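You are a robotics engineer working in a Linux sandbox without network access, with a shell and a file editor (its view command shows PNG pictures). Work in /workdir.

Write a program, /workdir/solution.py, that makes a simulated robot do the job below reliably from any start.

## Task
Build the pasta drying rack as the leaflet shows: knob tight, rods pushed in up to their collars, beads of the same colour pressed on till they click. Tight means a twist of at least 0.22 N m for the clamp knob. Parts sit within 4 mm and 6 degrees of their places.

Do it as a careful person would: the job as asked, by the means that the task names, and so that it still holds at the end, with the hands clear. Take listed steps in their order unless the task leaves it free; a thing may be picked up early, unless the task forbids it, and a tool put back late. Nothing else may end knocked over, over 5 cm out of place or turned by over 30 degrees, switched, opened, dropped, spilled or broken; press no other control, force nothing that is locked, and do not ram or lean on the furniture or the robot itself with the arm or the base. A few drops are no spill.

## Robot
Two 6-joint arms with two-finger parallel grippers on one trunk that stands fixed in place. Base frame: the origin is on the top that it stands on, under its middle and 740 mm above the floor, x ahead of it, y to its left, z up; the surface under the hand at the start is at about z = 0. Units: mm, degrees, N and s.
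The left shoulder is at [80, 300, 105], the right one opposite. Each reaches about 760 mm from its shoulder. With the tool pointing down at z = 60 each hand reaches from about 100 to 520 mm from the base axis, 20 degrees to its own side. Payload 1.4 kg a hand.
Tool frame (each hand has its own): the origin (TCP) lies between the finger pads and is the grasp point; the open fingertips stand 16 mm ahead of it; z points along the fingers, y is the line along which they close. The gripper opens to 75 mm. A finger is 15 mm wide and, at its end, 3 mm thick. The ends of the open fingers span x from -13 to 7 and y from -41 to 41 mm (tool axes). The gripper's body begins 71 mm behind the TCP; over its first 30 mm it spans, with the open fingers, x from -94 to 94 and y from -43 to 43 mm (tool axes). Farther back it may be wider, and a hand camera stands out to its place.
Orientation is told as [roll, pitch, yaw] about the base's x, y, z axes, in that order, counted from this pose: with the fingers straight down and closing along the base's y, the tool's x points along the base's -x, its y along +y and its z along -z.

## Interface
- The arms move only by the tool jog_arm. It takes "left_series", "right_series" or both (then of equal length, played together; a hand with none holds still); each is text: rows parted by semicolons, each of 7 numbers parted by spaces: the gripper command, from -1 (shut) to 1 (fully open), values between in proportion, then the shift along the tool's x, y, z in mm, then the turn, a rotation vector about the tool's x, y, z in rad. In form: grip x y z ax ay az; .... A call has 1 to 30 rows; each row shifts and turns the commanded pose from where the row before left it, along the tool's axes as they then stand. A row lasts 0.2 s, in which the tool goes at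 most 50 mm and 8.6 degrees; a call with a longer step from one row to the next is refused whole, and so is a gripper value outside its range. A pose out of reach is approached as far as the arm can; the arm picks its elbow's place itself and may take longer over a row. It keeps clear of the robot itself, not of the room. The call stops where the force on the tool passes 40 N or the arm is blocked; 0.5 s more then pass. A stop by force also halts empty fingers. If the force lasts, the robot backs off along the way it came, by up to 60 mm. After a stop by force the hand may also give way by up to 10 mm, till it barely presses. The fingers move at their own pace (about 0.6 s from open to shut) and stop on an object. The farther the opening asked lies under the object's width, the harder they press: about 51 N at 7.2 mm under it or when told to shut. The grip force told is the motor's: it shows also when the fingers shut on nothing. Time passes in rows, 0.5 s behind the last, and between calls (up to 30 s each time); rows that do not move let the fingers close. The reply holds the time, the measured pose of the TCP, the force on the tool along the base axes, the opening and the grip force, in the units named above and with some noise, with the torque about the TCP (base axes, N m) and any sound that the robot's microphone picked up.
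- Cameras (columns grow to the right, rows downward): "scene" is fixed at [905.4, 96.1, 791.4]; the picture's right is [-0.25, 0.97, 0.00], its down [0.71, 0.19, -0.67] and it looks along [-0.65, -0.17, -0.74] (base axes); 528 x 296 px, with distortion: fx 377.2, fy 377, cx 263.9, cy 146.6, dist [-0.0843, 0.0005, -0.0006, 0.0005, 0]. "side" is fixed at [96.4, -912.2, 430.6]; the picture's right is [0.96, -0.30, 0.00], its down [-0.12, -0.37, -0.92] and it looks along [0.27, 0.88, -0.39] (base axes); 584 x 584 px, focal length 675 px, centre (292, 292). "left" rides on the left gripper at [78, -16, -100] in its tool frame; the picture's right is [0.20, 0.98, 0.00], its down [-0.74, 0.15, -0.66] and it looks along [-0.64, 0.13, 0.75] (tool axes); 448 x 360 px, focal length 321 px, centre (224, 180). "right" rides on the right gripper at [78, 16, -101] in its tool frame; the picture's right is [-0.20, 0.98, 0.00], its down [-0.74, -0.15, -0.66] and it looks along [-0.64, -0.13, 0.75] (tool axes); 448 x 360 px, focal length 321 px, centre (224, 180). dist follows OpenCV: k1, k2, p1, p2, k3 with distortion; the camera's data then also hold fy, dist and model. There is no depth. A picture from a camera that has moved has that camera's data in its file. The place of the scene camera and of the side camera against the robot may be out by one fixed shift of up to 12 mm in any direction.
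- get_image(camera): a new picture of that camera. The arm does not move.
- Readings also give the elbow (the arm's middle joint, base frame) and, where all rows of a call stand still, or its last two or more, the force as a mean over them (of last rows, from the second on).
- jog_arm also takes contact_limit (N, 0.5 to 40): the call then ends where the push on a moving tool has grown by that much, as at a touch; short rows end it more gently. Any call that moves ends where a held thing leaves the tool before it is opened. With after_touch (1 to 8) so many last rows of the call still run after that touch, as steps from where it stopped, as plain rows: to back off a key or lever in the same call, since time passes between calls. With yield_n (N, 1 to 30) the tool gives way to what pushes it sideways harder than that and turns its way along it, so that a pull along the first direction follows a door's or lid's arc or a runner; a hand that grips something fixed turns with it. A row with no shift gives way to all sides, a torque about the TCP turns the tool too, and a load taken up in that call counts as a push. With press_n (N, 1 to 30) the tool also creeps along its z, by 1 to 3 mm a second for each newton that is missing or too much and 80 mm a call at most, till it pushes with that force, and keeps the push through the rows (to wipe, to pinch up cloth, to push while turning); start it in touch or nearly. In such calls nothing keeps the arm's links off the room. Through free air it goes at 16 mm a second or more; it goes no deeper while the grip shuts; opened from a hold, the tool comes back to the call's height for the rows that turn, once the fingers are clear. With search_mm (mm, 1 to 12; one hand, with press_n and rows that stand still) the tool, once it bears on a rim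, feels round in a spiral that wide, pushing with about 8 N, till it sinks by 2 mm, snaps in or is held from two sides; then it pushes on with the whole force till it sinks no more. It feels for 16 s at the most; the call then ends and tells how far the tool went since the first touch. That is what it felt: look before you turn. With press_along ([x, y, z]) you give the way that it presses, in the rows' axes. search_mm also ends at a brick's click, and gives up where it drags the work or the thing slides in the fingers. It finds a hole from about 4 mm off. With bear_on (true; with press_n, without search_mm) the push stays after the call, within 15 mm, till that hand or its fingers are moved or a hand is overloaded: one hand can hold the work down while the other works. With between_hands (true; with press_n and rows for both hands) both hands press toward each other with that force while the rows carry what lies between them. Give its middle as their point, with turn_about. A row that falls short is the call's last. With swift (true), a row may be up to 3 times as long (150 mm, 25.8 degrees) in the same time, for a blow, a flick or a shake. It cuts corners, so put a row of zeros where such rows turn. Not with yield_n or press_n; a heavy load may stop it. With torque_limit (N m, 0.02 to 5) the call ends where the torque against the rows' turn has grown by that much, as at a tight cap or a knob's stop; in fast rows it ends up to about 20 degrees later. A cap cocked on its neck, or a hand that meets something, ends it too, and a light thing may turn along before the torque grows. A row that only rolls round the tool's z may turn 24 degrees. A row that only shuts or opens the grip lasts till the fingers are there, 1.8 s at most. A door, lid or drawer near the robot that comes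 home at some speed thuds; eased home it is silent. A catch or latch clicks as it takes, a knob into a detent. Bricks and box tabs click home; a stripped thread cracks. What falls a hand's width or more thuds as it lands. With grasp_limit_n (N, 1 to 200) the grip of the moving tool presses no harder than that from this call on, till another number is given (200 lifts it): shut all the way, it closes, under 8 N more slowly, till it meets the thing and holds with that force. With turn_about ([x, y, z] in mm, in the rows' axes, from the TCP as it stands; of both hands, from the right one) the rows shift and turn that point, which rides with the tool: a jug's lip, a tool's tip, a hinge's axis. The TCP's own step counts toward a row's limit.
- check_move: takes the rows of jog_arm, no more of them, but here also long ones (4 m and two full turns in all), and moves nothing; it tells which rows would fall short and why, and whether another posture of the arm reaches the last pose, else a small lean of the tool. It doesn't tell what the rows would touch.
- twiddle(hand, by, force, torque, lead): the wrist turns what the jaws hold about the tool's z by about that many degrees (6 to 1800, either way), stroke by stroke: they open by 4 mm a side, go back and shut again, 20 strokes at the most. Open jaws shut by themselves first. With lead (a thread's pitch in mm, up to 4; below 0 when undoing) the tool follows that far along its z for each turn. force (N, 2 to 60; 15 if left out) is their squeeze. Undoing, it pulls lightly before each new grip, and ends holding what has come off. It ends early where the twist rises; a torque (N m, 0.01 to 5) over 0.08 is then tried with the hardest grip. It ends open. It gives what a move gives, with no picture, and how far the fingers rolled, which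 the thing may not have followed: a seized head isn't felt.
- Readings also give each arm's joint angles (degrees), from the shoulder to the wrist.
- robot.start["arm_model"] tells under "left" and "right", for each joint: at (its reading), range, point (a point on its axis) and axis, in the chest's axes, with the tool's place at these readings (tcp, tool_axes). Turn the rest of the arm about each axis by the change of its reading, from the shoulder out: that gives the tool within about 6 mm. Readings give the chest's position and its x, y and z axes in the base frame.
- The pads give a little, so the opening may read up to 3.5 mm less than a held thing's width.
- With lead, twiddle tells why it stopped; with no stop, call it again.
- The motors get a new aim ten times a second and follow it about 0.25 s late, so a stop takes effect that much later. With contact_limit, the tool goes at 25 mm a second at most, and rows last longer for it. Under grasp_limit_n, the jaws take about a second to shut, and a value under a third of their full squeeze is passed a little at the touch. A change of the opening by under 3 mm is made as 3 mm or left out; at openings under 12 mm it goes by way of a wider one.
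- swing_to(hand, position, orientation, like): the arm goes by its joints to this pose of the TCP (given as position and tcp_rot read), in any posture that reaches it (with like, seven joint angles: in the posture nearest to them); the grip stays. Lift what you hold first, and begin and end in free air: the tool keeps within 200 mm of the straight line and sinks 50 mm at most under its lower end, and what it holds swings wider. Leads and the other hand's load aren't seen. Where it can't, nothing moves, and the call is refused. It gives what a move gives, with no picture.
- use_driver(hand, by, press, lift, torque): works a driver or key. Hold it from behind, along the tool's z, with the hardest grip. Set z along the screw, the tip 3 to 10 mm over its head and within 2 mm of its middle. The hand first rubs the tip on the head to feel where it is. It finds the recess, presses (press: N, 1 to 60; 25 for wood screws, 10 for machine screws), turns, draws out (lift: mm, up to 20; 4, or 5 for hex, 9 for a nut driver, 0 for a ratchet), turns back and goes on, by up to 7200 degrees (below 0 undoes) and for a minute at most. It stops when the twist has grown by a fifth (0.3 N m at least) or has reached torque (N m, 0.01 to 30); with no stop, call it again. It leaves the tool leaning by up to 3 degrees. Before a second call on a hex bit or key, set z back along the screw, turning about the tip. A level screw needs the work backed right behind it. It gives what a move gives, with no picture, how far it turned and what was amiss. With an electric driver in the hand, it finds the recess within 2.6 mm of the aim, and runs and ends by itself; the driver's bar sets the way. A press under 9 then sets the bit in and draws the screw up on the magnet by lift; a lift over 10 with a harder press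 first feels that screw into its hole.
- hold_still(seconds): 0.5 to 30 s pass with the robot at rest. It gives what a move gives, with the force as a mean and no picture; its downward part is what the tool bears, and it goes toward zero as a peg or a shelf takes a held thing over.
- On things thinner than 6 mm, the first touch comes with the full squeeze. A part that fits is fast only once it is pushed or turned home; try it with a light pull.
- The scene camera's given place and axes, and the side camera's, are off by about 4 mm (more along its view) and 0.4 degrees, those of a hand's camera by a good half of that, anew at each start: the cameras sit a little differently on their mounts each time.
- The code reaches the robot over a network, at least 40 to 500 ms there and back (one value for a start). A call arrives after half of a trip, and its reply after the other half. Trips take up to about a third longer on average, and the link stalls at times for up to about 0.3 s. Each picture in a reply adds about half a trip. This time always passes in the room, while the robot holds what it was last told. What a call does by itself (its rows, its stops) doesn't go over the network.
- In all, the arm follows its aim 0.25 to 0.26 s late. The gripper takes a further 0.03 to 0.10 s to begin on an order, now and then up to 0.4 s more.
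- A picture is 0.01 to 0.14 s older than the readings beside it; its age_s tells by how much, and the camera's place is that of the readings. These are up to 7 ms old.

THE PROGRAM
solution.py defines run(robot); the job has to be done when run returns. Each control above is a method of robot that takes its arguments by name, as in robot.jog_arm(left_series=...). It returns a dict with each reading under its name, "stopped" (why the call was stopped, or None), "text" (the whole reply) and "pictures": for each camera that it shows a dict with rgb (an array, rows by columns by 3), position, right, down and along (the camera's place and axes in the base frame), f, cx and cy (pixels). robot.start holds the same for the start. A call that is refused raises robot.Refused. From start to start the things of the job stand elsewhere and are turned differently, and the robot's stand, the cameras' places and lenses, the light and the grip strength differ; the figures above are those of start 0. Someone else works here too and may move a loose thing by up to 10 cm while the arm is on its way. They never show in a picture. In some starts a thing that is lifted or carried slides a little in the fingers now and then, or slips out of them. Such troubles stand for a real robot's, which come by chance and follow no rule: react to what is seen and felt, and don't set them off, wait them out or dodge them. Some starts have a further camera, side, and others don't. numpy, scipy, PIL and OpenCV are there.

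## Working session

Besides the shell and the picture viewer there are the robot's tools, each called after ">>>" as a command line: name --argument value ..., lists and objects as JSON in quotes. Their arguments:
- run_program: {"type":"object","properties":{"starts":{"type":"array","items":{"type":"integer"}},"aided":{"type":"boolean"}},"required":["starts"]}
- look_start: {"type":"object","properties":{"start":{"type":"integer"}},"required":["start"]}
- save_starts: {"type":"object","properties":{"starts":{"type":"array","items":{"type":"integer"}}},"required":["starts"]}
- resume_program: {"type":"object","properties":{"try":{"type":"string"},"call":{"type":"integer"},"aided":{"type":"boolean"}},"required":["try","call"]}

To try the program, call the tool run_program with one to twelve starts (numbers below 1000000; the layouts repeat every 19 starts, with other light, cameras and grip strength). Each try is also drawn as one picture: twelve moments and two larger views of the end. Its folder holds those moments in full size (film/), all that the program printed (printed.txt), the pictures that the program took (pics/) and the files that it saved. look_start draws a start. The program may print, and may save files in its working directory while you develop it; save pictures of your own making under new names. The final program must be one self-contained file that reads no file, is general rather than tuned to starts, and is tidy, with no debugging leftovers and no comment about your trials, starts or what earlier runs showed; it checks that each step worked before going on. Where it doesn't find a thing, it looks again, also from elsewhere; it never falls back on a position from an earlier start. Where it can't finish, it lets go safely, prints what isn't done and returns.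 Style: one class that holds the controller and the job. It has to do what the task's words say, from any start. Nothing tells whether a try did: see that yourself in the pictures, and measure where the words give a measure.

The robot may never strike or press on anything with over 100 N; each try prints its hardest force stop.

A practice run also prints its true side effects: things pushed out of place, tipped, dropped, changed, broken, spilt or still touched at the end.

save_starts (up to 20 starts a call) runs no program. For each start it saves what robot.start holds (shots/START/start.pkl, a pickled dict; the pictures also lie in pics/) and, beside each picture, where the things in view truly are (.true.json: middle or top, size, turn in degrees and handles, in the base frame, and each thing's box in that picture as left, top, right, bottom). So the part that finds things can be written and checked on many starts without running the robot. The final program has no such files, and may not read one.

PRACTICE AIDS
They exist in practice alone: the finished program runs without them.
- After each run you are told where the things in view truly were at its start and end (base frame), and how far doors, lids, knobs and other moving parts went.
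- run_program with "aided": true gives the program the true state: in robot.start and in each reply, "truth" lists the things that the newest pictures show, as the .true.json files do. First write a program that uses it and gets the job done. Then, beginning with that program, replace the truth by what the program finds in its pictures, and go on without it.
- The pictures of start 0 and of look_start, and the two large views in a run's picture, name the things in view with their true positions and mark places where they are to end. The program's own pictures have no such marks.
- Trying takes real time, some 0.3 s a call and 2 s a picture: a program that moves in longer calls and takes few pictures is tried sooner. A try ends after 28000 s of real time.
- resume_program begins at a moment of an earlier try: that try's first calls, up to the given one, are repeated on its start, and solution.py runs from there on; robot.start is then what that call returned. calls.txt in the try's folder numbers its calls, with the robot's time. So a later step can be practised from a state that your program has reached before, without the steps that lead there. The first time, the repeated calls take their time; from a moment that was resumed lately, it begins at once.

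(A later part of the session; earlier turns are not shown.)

```bash
cd /workdir && cat devh.py off.py lg.sh st.sh adv.py sv.py mk.sh ed.py
```

```text
# ======================= DEV HARNESS =======================
import pickle, time, traceback, os
np.set_printoptions(linewidth=200, suppress=True, precision=2)
class Rec:
    def __init__(s, robot, n0=0):
        s.r = robot; s.start = robot.start; s.Refused = robot.Refused; s.calls = []; s.n = n0; s.truth = {}; s.t = 0; s.see(robot.start)
    def see(s, r):
        tr = r.get('truth') or []
        if isinstance(tr, dict): tr = tr['things']
        for t in tr: s.truth[t['name']] = dict(t, n=s.n)
        s.t = r.get('time', s.t)
    def __getattr__(s, k):
        f = getattr(s.r, k)
        def call(**kw):
            r = f(**kw); s.n += 1; s.see(r); s.calls.append((s.n, k, kw, dict(r))); return r
        return call
LOG = None
def say(*a):
    global LOG
    if LOG is None: LOG = open('log.txt', 'w')
    print(*a, file=LOG, flush=True)
def fmt(T): return '%s y%.1f t%.1f' % (T[:3, 3].round(1), yaw_of(T), angle(T[:3, 2], Z))
_fit = fit_edges; FITS = []
def fit_edges(*a, **k):
    f = _fit(*a, **k); FITS.append(f); return f
class Dev(RackBuilder):
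    marks = {}
    def picture(s, hand):
        v = super().picture(hand); v.n = s.robot.n; say('#%d t%.0f PIC %s' % (v.n, s.robot.t, hand)); return v
    def track(s, view, name, *a, **k):
        FITS.clear(); T0 = inv(view.T) @ s.place(name); W0 = s.place(name); r = super().track(view, name, *a, **k)
        F = [f for f in FITS if f]
        if F:
            f = max(F, key=lambda f: f.match * f.count ** .3); o = offset(W0, f.T)
            s.marks.setdefault(getattr(view, 'n', 0), []).append((name, r, f.edges.pixels.astype(np.float32), f.support.astype(np.float32)))
            if name not in ('tray', 'holder') or not r or np.abs(o[:3]).max() > 2:
                say('    %-12s %s m%.2f n%d d%s %s -> %s' % (name, r, f.match, f.count, o[:3].round(1), np.degrees(o[3:]).round(1), fmt(s.place(name))))
        return r
    def judge(s, views, name, T, give):
        r = super().judge(views, name, T, give); s.worths.append((round(float(r[0]), 2), T[:3, 3].round().astype(int).tolist(), round(yaw_of(T)), round(angle(T[:3, 2], Z)))); return r
    def advance(s, hand, name, local, probe, aside):
        a = s.off_seat(name); r = super().advance(hand, name, local, probe, aside); say('   ADV', name, probe, r, 'aside', np.round(aside + np.zeros(3), 1), 'from', a.round(1), 'to', s.off_seat(name).round(1)); return r
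    def rub(s, hand, name, force, reach=0):
        a = s.off_seat(name); super().rub(hand, name, force, reach); say('   RUB', name, force, 'from', a.round(1), 'to', s.off_seat(name).round(1))
    def lay_anew(s, name, gives):
        t = time.process_time(); say('   LAY ANEW', name); super().lay_anew(name, gives); say('   LAID', name, fmt(s.place(name)), 'cpu %.0f' % (time.process_time() - t))
    def find(s, view, name, *a, **k):
        t = time.time(); s.worths = []; r = super().find(view, name, *a, **k); say('   find', name, r, '%.1fs' % (time.time() - t), sorted(s.worths)[::-1][:4]); return r
    def drive(s, ways, **o):
        p0 = {h: s.arms[h].true[:3, 3] for h in ways}; r = super().drive(ways, **o)
        known = ('time', 'left', 'right', 'chest')
        extra = [l[:110] for l in r['text'].split('\n') if not l.startswith(known) or 'reach' in l or ' hand' in l]
        for h, poses in ways.items():
            a = s.arms[h]
            say('#%d t%.0f %s %dr %s d%s at%s dq%s F%s M%s g%.1f %s' % (s.robot.n, s.robot.t, h[0], len(poses), {k: np.round(v, 2).tolist() for k, v in o.items()} or '', (a.true[:3, 3] - p0[h]).round(1), a.true[:3, 3].round(1),
                (s.aimed(h) - a.q).round(1), a.force, r[h + '_moment'], a.gap, ' | '.join(extra)))
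        return r
    def truth(s, *names):
        for k, v in s.robot.truth.items():
            if any(all(w in k for w in n.split()) for n in names) and 'holder' not in k: say('      TRUTH', k, v['centre'], 'yaw', v['yaw'], 'tilt', v['tilt'], v['foot_top_z'], '@%d' % v['n'])
    def attempt(s, step, *a):
        tag = '_'.join([step.__name__, *map(str, a)])
        if step.__name__ == 'fit' and 'red bead' in s.fitted: tag = 'check_' + a[0]
        if tag in s.__dict__.setdefault('passed', []): return True
        s.mark(tag); say('=== STEP', tag, 't%.0f cpu%.0f' % (s.robot.t, time.process_time()), time.strftime('%H:%M:%S')); r = super().attempt(step, *a)
        say('=== END', tag, r); s.compare(); s.dump()
        if r: s.passed.append(tag)
        if tag == STOP: raise SystemExit
        return r
    def recover(s):
        say('=== RECOVER'); s.compare(); return super().recover()
    def compare(s):
        o = []
        for k, v in s.robot.truth.items():
            if k in TRUE_NAMES and v['n'] > s.__dict__.get('compared', -1) and s.things[TRUE_NAMES[k]].local is not None:
                n = TRUE_NAMES[k]; e = apply(s.place(n), s.things[n].shape.centre)
                key = (v['centre'], v['yaw'], v['tilt'])
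                if s.__dict__.setdefault('told', {}).get(n) != key or np.abs(e - v['centre']).max() > 3.5:
                    o.append('%s %s y%.0f t%.0f e%s' % (n, np.round(v['centre']).astype(int), v['yaw'], v['tilt'], (e - v['centre']).round().astype(int)))
                s.told[n] = key
        s.compared = s.robot.n; say('      TRUTH', ' | '.join(o))
    def mark(s, tag):
        if not CKS: return
        d = {k: v for k, v in s.__dict__.items() if k != 'robot'}
        pickle.dump((s.robot.n, d), open('ck_%s.pkl' % tag.replace(' ', '_'), 'wb')); say('=== CHECKPOINT', tag, s.robot.n)
    def dump(s):
        for c in s.robot.calls:
            for p in c[3].get('pictures', {}).values():
                if 'rgb' in p and not KEEP: p['jpg'] = cv2.imencode('.jpg', p.pop('rgb'), [1, 95])[1]
        pickle.dump(dict(start=s.robot.start, calls=s.robot.calls, marks=s.marks), open('log.pkl', 'wb'))
def upgrade(c):
    c.__dict__.setdefault("guard", 26); c.__dict__.setdefault("swerve", 0)
    for a in c.arms.values():
        a.__dict__.setdefault('width', 0)
        for l in a.links: l.guard = ARM_GUARD
    c.__dict__.setdefault('fitted', set())
    for n, t in c.things.items():
        w = n.split(); f = globals().get(w[-1] + '_shape')
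        if f: t.shape = f(*w[:-1])
        elif w[-1] == 'fingers': t.shape = finger_outline()
        t.shape.__dict__.setdefault('guard', 0)
def run(robot):
    if RESUME:
        n, d = pickle.load(open(RESUME, 'rb')); c = Dev.__new__(Dev); c.__dict__.update(d); c.robot = Rec(robot, n)
        if 'left_position' in robot.start: c.read(robot.start)
        c.marks = {}; upgrade(c)
    else: c = Dev(Rec(robot))
    try: script(c)
    except BaseException: say(traceback.format_exc()); print(traceback.format_exc()[-700:])
    c.dump(); print('calls', c.robot.n, 'pics', sum(k[1] == 'get_image' for k in c.robot.calls), 'cpu %.0f' % time.process_time())
KEEP = False; RESUME = None; CKS = True; STOP = None
TRUE_NAMES = {'pasta rack base': 'base', 'pasta rack post': 'post', 'pasta rack beam': 'beam', 'clamp disc': 'disc', 'clamp knob': 'knob',
              **{c + ' drying rod': c + ' rod' for c in HOLES}, **{c + ' end bead': c + ' bead' for c in HOLES}}
_need = need
def need(condition, complaint):
    if not condition: say('!!! FAIL', complaint)
    _need(condition, complaint)
def script(c): c.build()
# offline: load the whole source + harness, replay recorded calls
import sys,glob,pickle,os
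for _f in sorted(glob.glob('/workdir/src/[a-y]_*.py')): globals().setdefault('_src',[]).append(open(_f).read())
exec(compile(''.join(_src)+open('/workdir/devh.py').read(),'src','exec'))
from mont import mont
from lib import load
from dev import draw,rundir,tpose
from shapes_dev import NAMES
LOG=sys.stdout; CKS=False
def runlog(n,st=None):
    L=pickle.load(open(rundir(n,st)+'/log.pkl','rb'))
    for c in L['calls']:
        for p in c[3].get('pictures',{}).values():
            if 'jpg' in p: p['rgb']=cv2.imdecode(p['jpg'],1)
    return L
class Replay:
    Refused=RuntimeError
    def __init__(s,L): s.start=L['start']; s.it=iter(L['calls']); s.fake=not any(c[2].get('camera')=='scene' for c in L['calls'])
    def __getattr__(s,k):
        def call(**kw):
            if kw.get('camera')=='scene' and s.fake: return s.start
            c=next(s.it); assert c[1]==k,(c[0],c[1],k); return c[3]
        return call
def truth_poses(t):
    o={NAMES[n][0]:tpose(v,NAMES[n][2],NAMES[n][1]) for n,v in t.items() if n in NAMES}
    if 'pasta drying rack leaflet' in t: o['leaflet']=tpose(t['pasta drying rack leaflet'],0,90)@pose((-96.5,0,0))
    return o
def overlay(L,n,marks=None,scale=1,crop=None,gamma=.7):
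    c=[c for c in L['calls'] if c[0]==n][0]; cam=c[2]['camera']; v=SimpleNamespace(rgb=c[3]['pictures'][cam]['rgb']); it=[]
    for name,ok,px,sup in (L['marks'] if marks is None else marks).get(n,[]):
        it+=[(px[sup>.25],(255,0,0) if ok else (255,255,0)),(px[sup<=.25],(0,0,255))]
    im=draw(v,it,scale,crop,gamma,cam in HANDS); cv2.putText(im,'%d %s'%(n,cam),(4,16),0,.55,(0,255,255),2); return im
def ck(n,tag,st=None):
    k,d=pickle.load(open(rundir(n,st)+'/ck_%s.pkl'%tag,'rb')); c=Dev.__new__(Dev); c.__dict__.update(d); upgrade(c); return c
def errors(c,T):
    o=[]
    for n,P in T.items():
        if not c.known(n): o.append(n+' MISSING'); continue
        per=1 if n in('disc','knob') else 180 if n in ('base','post') else 360
        o.append('%s %s %.0f'%(n,(c.place(n)-P)[:3,3].round().astype(int),wrap(yaw_of(c.place(n))-yaw_of(P),per)))
    return ' | '.join(o)
#!/bin/bash
# lg.sh run [start] [from-pattern]
d=$(ls -d runs/$(printf %03d $1)_start${2:-*} | head -1)
sed -n "/${3:-.}/,\$p" $d/log.txt | grep -v -E "^(left|right|chest|time)[_ :]" | sed 's/  */ /g; s/\[ /[/g; s/ \]/]/g' | cut -c1-${W:-260}
#!/bin/bash
# st.sh run start : step summary
grep -E "=== (STEP|REC)|FAIL|TRUTH .|Traceback" runs/$(printf %03d $1)_start$2/log.txt | sed 's/  */ /g; s/\[ /[/g; s/=== //' | sed '2d' | cut -c1-${W:-230}
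import sys,re,glob
for d in sorted(glob.glob('runs/%03d_start*'%int(sys.argv[1]))):
    o={}; 
    for l in open(d+'/log.txt'):
        m=re.match(r'\s+ADV (.*?) (\d+) (True|False)',l)
        if m: o.setdefault(m[1],[]).append(m[2] if m[3]=='True' else '!'+m[2])
        m=re.match(r'\s+RUB (.*?) [\d.]+ from \[(.*?)\] to \[(.*?)\]',l)
        if m:
            a,b=[list(map(float,x.split())) for x in (m[2],m[3])]; k=1 if 'rod' in m[1] or 'bead' in m[1] else 2
            o.setdefault(m[1],[]).append('R%.0f'%abs(b[k]-a[k]))
    def sq(v):
        v=[x for x in v if x not in('48','75','105','135')]; r=[]
        for x in v:
            if r and r[-1][0]==x: r[-1][1]+=1
            else: r.append([x,1])
        return ' '.join(x if n==1 else '%sx%d'%(x,n) for x,n in r)
    print(d[5:], ' | '.join('%s: %s'%(k[0]+k.split()[-1][:1] if ' ' in k else k,sq(v)) for k,v in o.items()))
# sv.py run start cols scale n1 n2 ... | a:b
from off import *
L=runlog(sys.argv[1],sys.argv[2]); pics=[k[0] for k in L['calls'] if k[1]=='get_image']; ns=[]
for a in sys.argv[5:]:
    if ':' in a: lo,hi=map(int,a.split(':')); ns+=[n for n in pics if lo<=n<=hi]
    else: ns.append(int(a))
mont([overlay(L,n,{} if os.environ.get('RAW') else None,float(sys.argv[4])) for n in ns],'v/a.png',int(sys.argv[3]))
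#!/bin/bash
# mk.sh            -> final program;  mk.sh dev [script.py] -> with logging harness
cd /workdir; cat src/[a-z]_*.py > solution.py
if [ "$1" = dev ]; then cat devh.py >> solution.py; [ -n "$2" ] && cat "$2" >> solution.py; fi
python3 -m py_compile solution.py && wc -l solution.py
def sub(f, a, b):
    s=open('/workdir/src/'+f).read(); assert s.count(a)==1,(f,a,s.count(a))
    open('/workdir/src/'+f,'w').write(s.replace(a,b))
def cut(f, a, b, new):
    s=open('/workdir/src/'+f).read(); i=s.index(a); j=s.index(b,i) if b else len(s)
    open('/workdir/src/'+f,'w').write(s[:i]+new+s[j:])
```

```bash
cd /workdir && python3 adv.py 35 | cut -c1-220 | head -120; grep -c . runs/035_start*/log.txt
```

```text
035_start21 post: 8 22 | beam: 8 25 | disc: 8 25
035_start25 post: 8 22 | beam: 8 25 | disc: 8 25
035_start26 post: 8 22 | beam: 8 25 | disc: 8 25 | knob: !8
035_start30 post: 8 22 | beam: 8 25 | disc: 8 25
035_start35 post: !8 R4 8 22
035_start39 post: 8 22 | beam: 8 25 | disc: 8 25 | br: 12 26 | gr: 12 26 | yr: 12 26 | rr: 12 26 | bb: !10 R1 !10 R2 !10 R6 10 | gb: 10 | yb: !10 R8 10 | rb: 10
035_start57 post: 8 22 | beam: 8 25 | disc: 8 25
035_start60 post: 8 22 | beam: !8 R7 8 25 | disc: 8 25
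runs/035_start21/log.txt:462
runs/035_start25/log.txt:444
runs/035_start26/log.txt:547
runs/035_start30/log.txt:458
runs/035_start35/log.txt:478
runs/035_start39/log.txt:1411
runs/035_start57/log.txt:573
runs/035_start60/log.txt:515
```

```bash
cd /workdir && W=200 ./lg.sh 35 25 "STEP start_knob" | grep -v "^ *\(tray\|holder\)" | head -230
```

```text
=== STEP start_knob t181 cpu40 23:46:20
#113 t185 r 14r d[-84.5 -206.8 -31.2] at[248.7 -328.5 202.4] dq[-0.3 -0.1 -0.1 0.5 0.3 0.] F[-0.8 -0.6 -1.3] M[0.01, -0.06, 0.06] g75.1 
#114 t186 l 1r d[0. 0. 0.] at[366.5 25.7 218.3] dq[-0.1 -0.4 0.1 0. -0.3 -0.4] F[0.8 -0.8 -0.2] M[-0.01, -0.01, 0.02] g55.6 
#115 t188 l 9r d[-2.6 221.4 -136.] at[363.9 247.1 82.3] dq[0.1 -0.3 0.4 -0.4 0.1 0.1] F[0.7 0.3 0.6] M[0.0, 0.04, 0.01] g55.6 
#116 t188 PIC left
 knob True m0.64 n89 d[-0.6 -0.1 -0.] [0.1 -0.1 -0.] -> [395.1 239. 15.9] y0.0 t0.0
#117 t190 l 7r d[17. -5. -26.6] at[380.8 242.4 55.9] dq[0.1 0.2 0.3 -0.5 0.3 0.2] F[0.8 -0.2 1.6] M[0.0, 0.05, 0.03] g55.6 
#118 t190 PIC left
 knob True m0.59 n90 d[-0.1 0.5 0.] [0.1 -0.1 0.] -> [395.1 239.1 15.9] y0.0 t0.0
#119 t192 l 5r d[9.5 -2.4 -15.8] at[390.3 239.6 39.8] dq[0.2 0.1 0.1 -0.3 0.4 0.2] F[-0.5 1.2 0.2] M[-0.02, 0.05, 0.0] g55.6 
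#120 t193 l 1r d[0.1 0.1 0.1] at[390.3 239.7 40.] dq[0.2 0. -0.3 0. 0.5 -0.1] F[-0.2 -0.3 -0.4] M[0.01, -0.01, -0.01] g55.6 
#121 t194 l 1r d[1. 0.3 1.] at[391.3 240. 41.] dq[0. -0.1 -0.2 0.1 0.4 -0.2] F[-1.3 0.9 -0.6] M[-0.02, -0.02, -0.06] g55.6 
#122 t195 l 1r d[0.1 0.5 -0.] at[391.5 240.6 41.] dq[0. -0.1 -0.2 0.1 0.2 -0.] F[1.7 -0.6 -0.1] M[-0.02, -0.02, 0.01] g32.0 
#123 t197 l 6r d[0.5 0.6 27.7] at[391.9 241.2 68.6] dq[0. -0.6 -0.3 0.3 0.2 -0.1] F[0.1 -0.7 -1.5] M[0.01, -0.03, 0.0] g32.0 
#124 t197 PIC left
 knob True m0.66 n83 d[0.5 0. -0.2] [-0. -1. 0.] -> [396.2 240.4 43.5] y0.1 t0.8
#125 t201 l 15r d[-6.7 -236.9 159.4] at[385.5 4.4 228.] dq[0. 0.4 -0.5 0.1 0.1 -0.2] F[-2.4 3.2 -3.2] M[0.01, 0.03, -0.02] g32.0 
#126 t205 r 14r d[83.9 207.1 38.] at[332. -121.9 240.1] dq[0.1 0.1 -0.2 -0.1 -0.3 -0.3] F[-2.2 -2.4 -1.7] M[-0.01, 0.06, -0.02] g75.1 
#127 t205 PIC right
 post True m0.72 n42 d[0.2 -0.2 -0.1] [0. 0.1 0.] -> [388.8 -0.6 8.] y-2.7 t0.0
 beam True m0.87 n533 d[0.4 0. 0.1] [0.2 0.1 0.1] -> [389.3 -0.6 151.] y-3.0 t0.1
 knob True m0.73 n61 d[0.4 -0. -0.5] [0.2 0.8 -0.] -> [388.3 1.4 202.] y-32.5 t0.4
#128 t205 PIC left
 post True m0.84 n30 d[-0.2 -0.3 -0.] [0. -0. -0.] -> [388.9 -0.6 8.] y-2.7 t0.0
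 beam True m0.87 n164 d[-0.4 0. 0.2] [-0.4 -0. 0.1] -> [389. -0.6 151.1] y-2.9 t0.1
 knob True m0.64 n81 d[0.6 0.1 -0.2] [0.2 -0.4 0.] -> [388.4 1.7 201.6] y-32.5 t0.4
#129 t207 l 5r d[1.9 -2.5 -10.] at[387.5 2. 217.] dq[0. -0.9 0.9 -0.9 -0.3 -0.1] F[1.6 -1.8 1.8] M[0.04, 0.03, -0.02] g32.0 
#130 t208 l 3r d[-1.1 -0.2 0.1] at[386.4 1.8 217.1] dq[0.1 -0.9 0.9 -0.9 0. -0.] F[1.9 -1.1 1.6] M[0.01, 0.03, 0.0] g32.0 
#131 t210 l 6r d[-0.9 1. -8.4] at[385.5 2.8 208.7] dq[-0. -0.2 0.4 -0.5 0.3 0.1] F[2.6 -0.8 2.2] M[0.06, 0.12, -0.01] g32.0 
#132 t210 PIC right
 beam True m0.87 n530 d[-0.7 0.3 0.1] [0. -0. 0.1] -> [388.8 -0.5 151.1] y-2.9 t0.1
 knob True m0.67 n60 d[0.2 0.1 -0.] [0.1 0.5 -0.] -> [388.6 -0.5 183.4] y-32.7 t0.4
#133 t210 PIC left
 beam True m0.87 n188 d[-0.8 -0.1 0.1] [-0.4 0. -0.1] -> [388.6 -0.5 151.1] y-2.9 t0.1
 knob True m0.62 n82 d[0.4 -0. -0.2] [-0.2 -0.7 0.] -> [388.7 -0.2 183.1] y-32.7 t0.3
!!! FAIL the post is not where it was
=== RECOVER
 TRUTH post [387 0 99] y-93 t0 e[2 0 -1] | beam [387 0 151] y-93 t0 e[2 0 0] | disc [387 -1 170] y111 t0 e[2 1 0] | knob [387 0 198] y-63 t0 e[2 0 0]
#134 t212 l 1r d[0. 0. 0.3] at[385.7 3. 208.6] dq[-0.2 -0.8 0.9 -0.9 0.2 0.] F[-0.6 0. -1.5] M[-0.06, -0.02, -0.02] g32.0 
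#134 t212 r 1r d[-0.4 -0.1 -0.7] at[332.7 -121.1 239.8] dq[0.2 0.2 -0.5 0.1 -0.2 -0.3] F[-1.6 0.6 0.] M[0.0, 0.02, -0.03] g75.1 
#135 t214 l 4r d[0.5 -0.6 3.9] at[386.3 2.4 212.5] dq[0.1 -0.6 -0.7 0.3 0.3 0.1] F[-3.4 2.4 -5.8] M[-0.1, -0.09, 0.02] g32.0 
#136 t215 l 4r d[-0.3 -0.9 3.6] at[385.9 1.5 216.2] dq[0.2 -0.3 -1.2 0.6 0.3 0.2] F[2. -0.3 -2.6] M[-0.11, -0.12, -0.01] g32.0 
#137 t216 l 4r d[0.6 -0.9 3.] at[386.5 0.6 219.2] dq[0.2 -0.3 -1.3 0.8 0.1 0.2] F[0. 0.8 -2.8] M[-0.06, -0.12, -0.03] g32.0 
#138 t217 l 1r d[0.2 -0.9 -4.] at[386.7 -0.2 215.1] dq[0.2 -0.6 -0.3 0. 0.2 0.2] F[2.8 -1.4 -0.2] M[-0.03, -0.02, -0.03] g32.0 
#139 t218 l 1r d[-0.4 -0.3 0.5] at[386.3 -0.5 215.6] dq[0.1 -0.6 -0. -0.2 0.2 0.3] F[0.8 1.3 -2.] M[0.0, -0.01, -0.03] g54.0 
#140 t220 l 7r d[-16.2 15.3 35.4] at[370.1 14.8 251.] dq[-0.1 -0.6 -0.5 0.6 -0.2 -0.4] F[-1.8 0.6 -3.7] M[-0.03, -0.06, 0.02] g54.0 
=== END start_knob True
 TRUTH beam [387 -1 151] y-93 t0 e[2 1 0] | knob [387 0 198] y-63 t0 e[2 0 11]
=== CHECKPOINT tighten_knob 140
=== STEP tighten_knob t220 cpu43 23:47:07
#141 t223 l 11r d[-123.4 313.5 -46.9] at[246.7 328.3 204.1] dq[-0.5 0.1 -0.3 0.5 -0. -0.1] F[1.2 -0.6 2.2] M[0.0, 0.0, 0.01] g54.0 
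#142 t226 r 9r d[-34.3 63. -56.4] at[298.6 -57.9 183.7] dq[0.2 0.5 -0.6 0.5 0.2 0.3] F[0.6 0.9 0.3] M[0.01, -0.03, 0.06] g75.1 
#143 t226 PIC right
 base True m0.84 n178 d[1.6 0.4 -0.5] [-0.5 -0.4 -0.4] -> [389.7 0. 0.] y-3.0 t0.0
 find base True 1.8s [(0.57, [389, 0, 0], -3, 0), (0.49, [389, -6, 0], -3, 0), (0.42, [383, 0, 0], -3, 0), (0.33, [383, -6, 0], -3, 0)]
#144 t227 r 1r d[0.1 0.2 -0.3] at[299.4 -57. 183.2] dq[0.3 -0. 0. 0.2 0.2 0.3] F[-1.7 -1.3 -0.9] M[-0.01, -0.03, 0.06] g48.1 
#145 t230 r 7r d[68.4 36. 68.5] at[367.8 -21. 251.6] dq[-0.2 0.5 -0.4 -0.2 -0.4 -0.2] F[-3.3 -2.3 -3.7] M[-0.04, 0.03, -0.02] g48.1 
#146 t230 PIC right
 beam True m0.84 n276 d[0.4 -1.5 1.] [0.4 0.1 0.4] -> [390.2 -0.9 151.1] y-2.9 t0.1
 knob False m0.18 n105 d[-0.3 0.5 -0.1] [-0.1 -0.1 -0.] -> [390.1 -0.9 193.8] y-2.9 t0.0
!!! FAIL the knob is not where it was
=== RECOVER
 TRUTH knob [387 0 198] y-63 t0 e[3 -1 11]
#147 t231 l 1r d[-0.1 0.1 -0.] at[246.5 328.4 204.] dq[-0.3 -0.2 0.1 0.2 0.1 0.] F[1.2 -0.2 1.1] M[-0.01, -0.04, -0.04] g54.0 
#147 t231 r 1r d[0.3 -0.5 -1.] at[369.1 -20.6 250.4] dq[-0.1 0.5 -0.8 0.2 -0.3 -0.1] F[-0.8 -0.4 -1.4] M[-0.03, 0.08, 0.0] g48.1 
#148 t233 r 7r d[-67.2 -36.3 -63.8] at[301.9 -56.9 186.5] dq[0.2 0.5 0.1 0.5 0.2 0.4] F[2.8 2. 3.2] M[0.04, -0.01, 0.05] g48.1 
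#149 t233 PIC right
 base True m0.82 n163 d[-1.2 0.7 0.2] [-0.1 0. 0.1] -> [388.9 0.1 0.] y-2.9 t0.0
 find base True 1.4s [(0.55, [390, -1, 0], -3, 0), (0.47, [390, -7, 0], -3, 0), (0.38, [384, -1, 0], -3, 0), (0.31, [384, -7, 0], -3, 0)]
#150 t234 r 1r d[-0.7 -0.6 0.1] at[301.7 -57.3 186.1] dq[0.2 0.4 0.1 0.3 0.3 0.4] F[0.1 -1.1 1.8] M[0.03, 0.0, 0.05] g48.1 
#151 t236 r 7r d[66.7 37. 64.7] at[368.4 -20.4 250.8] dq[-0. -0.2 0.4 -0.7 -0.3 -0.2] F[-2.2 -2. -3.4] M[-0.05, 0.02, -0.02] g48.1 
#152 t236 PIC right
 beam True m0.83 n278 d[0.8 -1.9 0.8] [0.2 0.2 -0.] -> [389.6 -1.1 151.1] y-2.9 t0.1
 knob False m0.19 n105 d[-0.2 0.5 0.4] [-0.1 -0. -0.] -> [389.6 -1.1 193.8] y-2.9 t0.0
!!! FAIL the knob is not where it was
=== RECOVER
 TRUTH knob [387 0 198] y-63 t0 e[3 -1 11]
#153 t238 l 1r d[-0.4 -0. 0.5] at[246. 328.4 204.4] dq[-0.2 0.1 0. -0.1 0.1 0.1] F[1. -0.4 0.5] M[-0.04, 0.07, 0.0] g54.0 
#153 t238 r 1r d[0.2 -0.1 0.7] at[369.1 -19.8 251.4] dq[-0. 0.4 -0.3 0.1 -0.2 -0.2] F[-1.2 -0.5 -0.8] M[-0.04, 0.03, -0.05] g48.1 
#154 t240 r 7r d[-44.8 -62.3 -65.8] at[324.4 -82.1 185.6] dq[-0.1 0.3 0.2 0.5 0.2 -0.2] F[-0.4 0.1 1.2] M[0.08, -0.01, 0.0] g48.1 
#155 t240 PIC right
 base True m0.85 n148 d[5. 1.1 0.7] [0.1 0.1 0.1] -> [388.6 -0. 0.] y-2.9 t0.0
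 find base True 1.2s [(0.6, [389, -1, 0], -3, 0), (0.6, [383, -1, 0], -3, 0), (0.41, [389, -7, 0], -3, 0), (0.41, [383, -7, 0], -3, 0)]
#156 t241 r 1r d[-1.1 -0.9 -0.1] at[324.5 -82.6 185.3] dq[0. 0.3 0.2 0.5 0.2 -0.2] F[0.5 -0.2 0.8] M[0.05, 0.03, 0.0] g48.1 
#157 t243 r 7r d[46.6 61.2 61.9] at[371.1 -21.5 247.2] dq[0.1 -0.3 -0.4 -0. -0. 0.] F[1.5 0.6 1.8] M[-0.06, 0.01, 0.0] g48.1 
#158 t243 PIC right
 beam True m0.83 n277 d[0.3 0.1 1.2] [0.4 0.1 0.2] -> [389.2 0. 151.2] y-2.7 t0.1
 knob False m0.23 n108 d[0.5 0.4 2.6] [-0. 0.1 -0.] -> [389.1 -0. 193.8] y-2.8 t0.0
!!! FAIL the knob is not where it was
=== RECOVER
 TRUTH knob [387 0 198] y-63 t0 e[2 0 11]
#159 t245 l 1r d[-0.1 0. 0.1] at[245.8 328.4 204.4] dq[-0. -0.2 0.1 -0.2 0.1 -0.4] F[1.4 0. 1.1] M[-0.03, 0.01, 0.01] g54.0 
#159 t245 r 1r d[-0.6 -0.5 0.3] at[371.5 -21.4 247.7] dq[-0.1 0. -0.5 0.1 -0.2 0.1] F[-3.7 -2.7 -6.1] M[0.04, -0.02, 0.03] g48.1 
#160 t248 r 11r d[-123.6 -306.8 -45.2] at[248. -328.2 202.5] dq[-0.6 0.1 -0.3 0.5 0.1 -0.1] F[1.5 -0.8 2.2] M[0.01, 0.01, 0.01] g48.1 
#161 t251 l 12r d[96.2 -262.7 -52.8] at[341.9 65.7 151.5] dq[0.1 -0.5 1.1 -0.8 -0. -0.2] F[-1.2 1.2 -1.6] M[-0.03, -0.02, 0.0] g54.0 
#162 t251 PIC left
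 base True m0.82 n138 d[4.6 -0.8 0.6] [-0.2 0. -0.1] -> [387.7 -1. 0.1] y-2.9 t0.0
 find base True 1.3s [(0.56, [389, -6, 0], -3, 0), (0.56, [383, 0, 0], -3, 0), (0.56, [383, -6, 0], -3, 0), (0.55, [389, 0, 0], -3, 0)]
#163 t255 l 12r d[-95.1 265.2 52.2] at[246.8 330.5 203.6] dq[-0. -0.2 -0.2 0.4 -0. 0.4] F[1.7 -0.3 1.5] M[0.03, -0.03, 0.0] g54.0 
#164 t255 r 1r d[0. 0. 0.] at[247.7 -328.3 202.3] dq[-0.5 0.1 -0.3 0.4 0.1 -0.] F[0.6 0.3 0.6] M[0.01, 0.01, 0.01] g48.1 
#165 t258 r 11r d[122.2 301.3 48.3] at[369.9 -27. 250.7] dq[0.3 0.5 -0.6 -0.3 -0.3 -0.4] F[-0.1 0.3 0.] M[-0.05, 0.02, -0.04] g48.1 
#166 t258 PIC right
 beam True m0.84 n277 d[1. 0. 0.6] [0.2 0.2 0.1] -> [388.6 -1. 151.1] y-2.7 t0.1
 knob False m0.25 n107 d[0.5 0.2 3.] [-0. 0.1 0.] -> [388.6 -1. 193.8] y-2.8 t0.0
!!! FAIL the knob is not where it was
=== RECOVER
 TRUTH knob [387 0 198] y-63 t0 e[2 -1 11]
#167 t260 l 1r d[-0.8 1.2 -1.1] at[245.9 331.8 202.5] dq[0.3 -0.2 -0.1 0.3 0.1 0.4] F[-0.4 -0.3 -1.1] M[-0.04, 0.0, 0.0] g54.0 
#167 t260 r 1r d[0.2 0.9 -0.2] at[370.5 -25.5 250.4] dq[0.1 0.4 -0.6 0.2 -0.2 -0.2] F[-0.7 -1.2 -1.1] M[-0.02, -0.01, -0.03] g48.1 
#168 t262 r 8r d[-21.9 -69.6 -64.6] at[348.5 -95. 185.8] dq[0.1 0.2 0.4 0.8 0.2 -0.2] F[2. 3. 2.1] M[0.02, -0.01, -0.05] g48.1 
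#169 t262 PIC right
 base True m0.83 n156 d[6.4 1. 0.1] [0.1 0.2 -0.] -> [389. -0.4 -0.] y-3.0 t0.0
 find base True 0.8s [(0.62, [388, -1, 0], -3, 0), (0.62, [382, -1, 0], -3, 0), (0.42, [388, -7, 0], -3, 0), (0.21, [382, -7, 0], -3, 0)]
#170 t263 r 1r d[-1.6 -1.2 0.1] at[348.5 -95.3 185.8] dq[0. 0.2 0.4 0.7 0.1 -0.3] F[-0.2 -0.1 -0.9] M[0.03, -0.04, 0.01] g48.1 
#171 t266 r 8r d[22.4 69.8 64.2] at[370.9 -25.4 250.1] dq[0.4 0. 0. -0.8 0.1 0.] F[-1.7 -1.9 -2.3] M[-0.02, 0.02, 0.02] g48.1 
#172 t266 PIC right
 beam True m0.84 n277 d[-0.3 -0.4 0.4] [0.2 0.2 0.1] -> [389.1 -0.7 151.] y-2.8 t0.1
 knob False m0.20 n104 d[-0.1 0.7 -0.3] [-0. -0. -0.] -> [389.1 -0.7 193.8] y-2.9 t0.0
!!! FAIL the knob is not where it was
=== RECOVER
 TRUTH knob [387 0 198] y-63 t0 e[2 -1 11]
#173 t267 l 1r d[-0.6 0.4 -0.7] at[245.1 332.1 201.7] dq[-0. -0.2 -0. -0.1 -0. -0.1] F[0.8 -0.6 1.2] M[0.02, 0.01, 0.03] g54.0 
#173 t267 r 1r d[-0.3 -0.2 -0.4] at[371.4 -24.8 249.9] dq[0.3 0.3 -0.4 -0. 0.2 0.] F[-1.7 -1.5 -1.2] M[0.01, 0.01, 0.03] g48.1 
#174 t269 r 9r d[-64.1 27.7 -99.8] at[307.3 2.8 150.1] dq[0.2 0.4 -0.5 0.3 0.3 0.4] F[-1.5 -1.8 -1.3] M[0.05, -0.04, 0.03] g48.1 
#175 t269 PIC right
 find base False 1.2s [(0.34, [398, -1, 0], -3, 0), (0.34, [398, -7, 0], -3, 0), (0.31, [383, -1, 0], -3, 0), (0.16, [389, 8, 0], 7, 0)]
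#176 t273 r 11r d[-60.4 -330.5 54.7] at[247.5 -327.9 204.8] dq[-0.7 -0.2 0.5 -0.2 -0.1 -0.4] F[1.5 0.4 0.7] M[-0.01, -0.04, -0.02] g48.1 
#177 t276 l 14r d[148.8 -208.8 -39.6] at[393.9 123.4 162.1] dq[0.3 0.1 -0.1 -0.1 -0.1 -0.3] F[-4. 1.7 -2.] M[0.01, 0.0, 0.04] g54.0 
#178 t276 PIC left
 base True m0.85 n180 d[0.7 5.1 -0.2] [-0.1 0.2 5.6] -> [371.2 -54.8 -0.] y22.6 t0.0
 find base True 0.9s [(0.71, [372, -60, 0], 17, 0), (0.7, [372, -51, 0], 27, 0), (0.55, [390, -69, 0], -73, 0), (0.39, [363, -78, 0], -63, 0)]
#179 t281 l 14r d[-146.5 205.6 42.8] at[247.9 329.1 204.8] dq[-0.3 -0.4 0.3 0.3 0.2 0.3] F[3.8 -0.5 2.] M[0.02, 0.02, -0.06] g54.0 
#180 t281 r 1r d[0. 0. 0.] at[247.3 -328. 204.7] dq[-0.7 -0.2 0.4 -0.2 -0.1 -0.5] F[0.9 0.1 0.5] M[-0.02, 0.0, -0.01] g48.1 
#181 t284 r 10r d[104.3 252.6 46.9] at[351.6 -75.4 251.5] dq[0.4 -0.2 0.4 -0.5 0. -0.] F[2.4 2.5 3.4] M[-0.06, 0.08, 0.03] g48.1 
#182 t284 PIC right
 beam True m0.60 n50 d[0.8 -0.6 0.3] [-0. 0. 0.] -> [371.8 -55.2 151.1] y22.7 t0.0
 knob False m0.30 n104 d[0.6 -0.7 3.] [0.1 0.1 0.1] -> [371.7 -55.2 193.8] y22.6 t0.0
!!! FAIL the knob is not where it was
=== RECOVER
 TRUTH base [370 -54 15] y-68 t0 e[2 -1 2] | post [370 -54 99] y-68 t0 e[2 -1 -1] | beam [370 -54 151] y-68 t0 e[2 -1 0] | disc [370 -53 170] y142 t0 e[2 -2 0] | red rod [369 -307 29] y-3 t90 e[0 1 0]
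#183 t285 l 1r d[0. 0. 0.] at[247.6 329.2 205.] dq[-0.2 -0.3 0.3 0.3 0.2 0.2] F[0.6 -0.6 0.9] M[0.0, 0.0, -0.03] g54.0 
#183 t285 r 1r d[-0.1 0.1 -0.3] at[352.2 -74.5 251.6] dq[0.4 0.1 -0. -0.2 0.3 0.1] F[-3.3 -2.1 -5.3] M[0.04, -0.01, -0.07] g48.1 
#184 t287 r 7r d[-62.3 -46.6 -65.7] at[289.9 -121.1 185.9] dq[0.3 0.1 0.5 0. -0. -0.1] F[-0.3 -1.5 -0.4] M[0.04, -0.03, 0.03] g48.1 
#185 t287 PIC right
 find base False 0.7s [(0.39, [366, -61, 0], 23, 0), (0.34, [381, -55, 0], 23, 0), (0.21, [366, -37, 0], 33, 0), (0.2, [372, -37, 0], 33, 0)]
#186 t290 r 10r d[-41.3 -209.4 18.4] at[249.5 -329.8 204.3] dq[-0.4 -0.8 0.8 -0.1 -0.1 0.2] F[1.1 0.2 1.3] M[-0.03, -0.01, 0.05] g48.1 
#187 t293 l 10r d[-37.1 -272.8 -21.8] at[210.3 56.4 183.1] dq[0.1 0. 0. -0.2 0.2 -0.2] F[0.7 -0.1 0.4] M[0.02, 0.03, -0.05] g54.0 
#188 t293 PIC left
 base True m0.81 n105 d[1.8 4.3 -0.] [-0.4 0.1 0.2] -> [371.7 -55. 0.] y22.7 t0.0
 find base True 0.9s [(0.51, [372, -60, 0], 23, 0), (0.27, [381, -51, 0], 33, 0), (0.2, [381, -60, 0], -47, 0), (0.17, [381, -60, 0], -37, 0)]
#189 t297 l 10r d[36.6 273.5 22.2] at[246.8 330.2 205.2] dq[-0.2 -0.3 0.3 0.1 -0.2 -0.4] F[1.4 0.1 0.7] M[0.03, -0.03, 0.06] g54.0 
#190 t298 r 1r d[-0. -0. 0.] at[249. -330. 204.7] dq[-0.3 -0.5 0.7 -0.1 -0.1 0.2] F[0.6 0.7 0.8] M[-0.05, -0.01, 0.02] g48.1 
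#191 t300 r 10r d[103.3 254.3 45.7] at[352.2 -75.7 250.4] dq[0.5 -0.3 0.3 -0.5 0.1 0.2] F[-2.9 -3.4 -3.8] M[0.01, 0.02, -0.01] g48.1 
#192 t300 PIC right
 beam True m0.62 n45 d[0.4 0.1 0.2] [0. -0. -0.1] -> [371.9 -54.9 151.] y22.8 t0.0
 knob False m0.30 n105 d[-0.3 -0.7 -3.] [0.1 -0. 0.1] -> [371.9 -54.9 193.8] y22.8 t0.0
!!! FAIL the knob is not where it was
=== RECOVER
 TRUTH knob [370 -54 198] y-38 t0 e[2 -1 11]
#193 t301 l 1r d[-0. 0. 0.] at[246.6 330.3 205.2] dq[-0.2 -0.3 0.3 0.1 -0.2 -0.4] F[0.3 -0.2 0.7] M[0.02, 0.01, 0.03] g54.0 
#193 t301 r 1r d[0.4 0.8 1.] at[353.4 -74.6 251.6] dq[0.2 -0.3 0.6 -0.4 0.1 0.1] F[-1.4 -1.8 -2.5] M[0.01, -0.01, 0.03] g48.1 
#194 t303 r 7r d[-80.8 -12.6 -65.7] at[272.6 -87.2 185.8] dq[0.5 -0.1 0.7 -0.2 0.5 0.7] F[-0.9 -1.2 -1.1] M[-0.01, -0.01, -0.02] g48.1 
#195 t303 PIC right
 base True m0.81 n153 d[0.2 1.5 -0.1] [-0. -0.1 -0.2] -> [371.4 -53.5 -0.] y22.5 t0.0
 find base True 0.8s [(0.57, [372, -55, 0], 23, 0), (0.4, [366, -61, 0], 23, 0), (0.24, [372, -46, 0], 33, 0), (0.22, [381, -61, 0], 13, 0)]
#196 t305 r 1r d[-1. 0.2 -0.] at[271.7 -86.8 185.6] dq[0.4 -0.1 0.7 -0.2 0.5 0.6] F[-0.1 -1.1 0.7] M[-0.01, 0.0, 0.02] g48.1 
#197 t307 r 7r d[77.4 17. 61.3] at[349.2 -69.8 247.] dq[0.1 -0.3 -0.4 -0. -0. -0.] F[2.9 3.5 3.6] M[-0.06, 0.06, -0.08] g48.1 
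#198 t307 PIC right
 beam True m0.50 n46 d[-0.8 -1.6 -0.6] [0. 0.2 0.3] -> [371.6 -54.7 150.9] y22.8 t0.0
 knob False m0.27 n106 d[1.4 -0.8 3.4] [0.1 0.1 0.] -> [371.6 -54.6 193.8] y22.6 t0.0
!!! FAIL the knob is not where it was
=== END tighten_knob False
 TRUTH knob [370 -54 198] y-38 t0 e[2 -1 11]
=== CHECKPOINT give_up 198
=== STEP give_up t307 cpu54 23:48:42
=== RECOVER
 TRUTH 
#199 t308 l 1r d[-0.6 0.4 -0.9] at[246.1 330.7 204.2] dq[-0.1 -0.3 0.1 0.2 -0.2 -0.2] F[0.7 -0.7 0.4] M[0.02, 0.01, 0.04] g54.0 
#199 t308 r 1r d[-0.5 -0.8 0.] at[349.9 -69.7 248.4] dq[-0.1 -0.1 -0.5 0. 0. -0.1] F[0.2 0.8 -0.4] M[0.04, -0.02, 0.01] g48.1 
=== END give_up True
 TRUTH knob [370 -54 198] y-38 t0 e[2 -1 11]
=== CHECKPOINT park_left 199
=== STEP park_left t308 cpu54 23:48:43
=== END park_left True
 TRUTH 
=== CHECKPOINT park_right 199
=== STEP park_right t308 cpu54 23:48:43
#200 t311 r 10r d[-101.1 -260. -43.5] at[248.8 -329.7 204.9] dq[-0.5 -0.4 0.7 -0.1 -0.2 0.1] F[1.1 1.1 2.3] M[-0.01, 0.01, 0.02] g48.1 
=== END park_right True
 TRUTH knob [370 -54 198] y-38 t0 e[2 -1 11]
```

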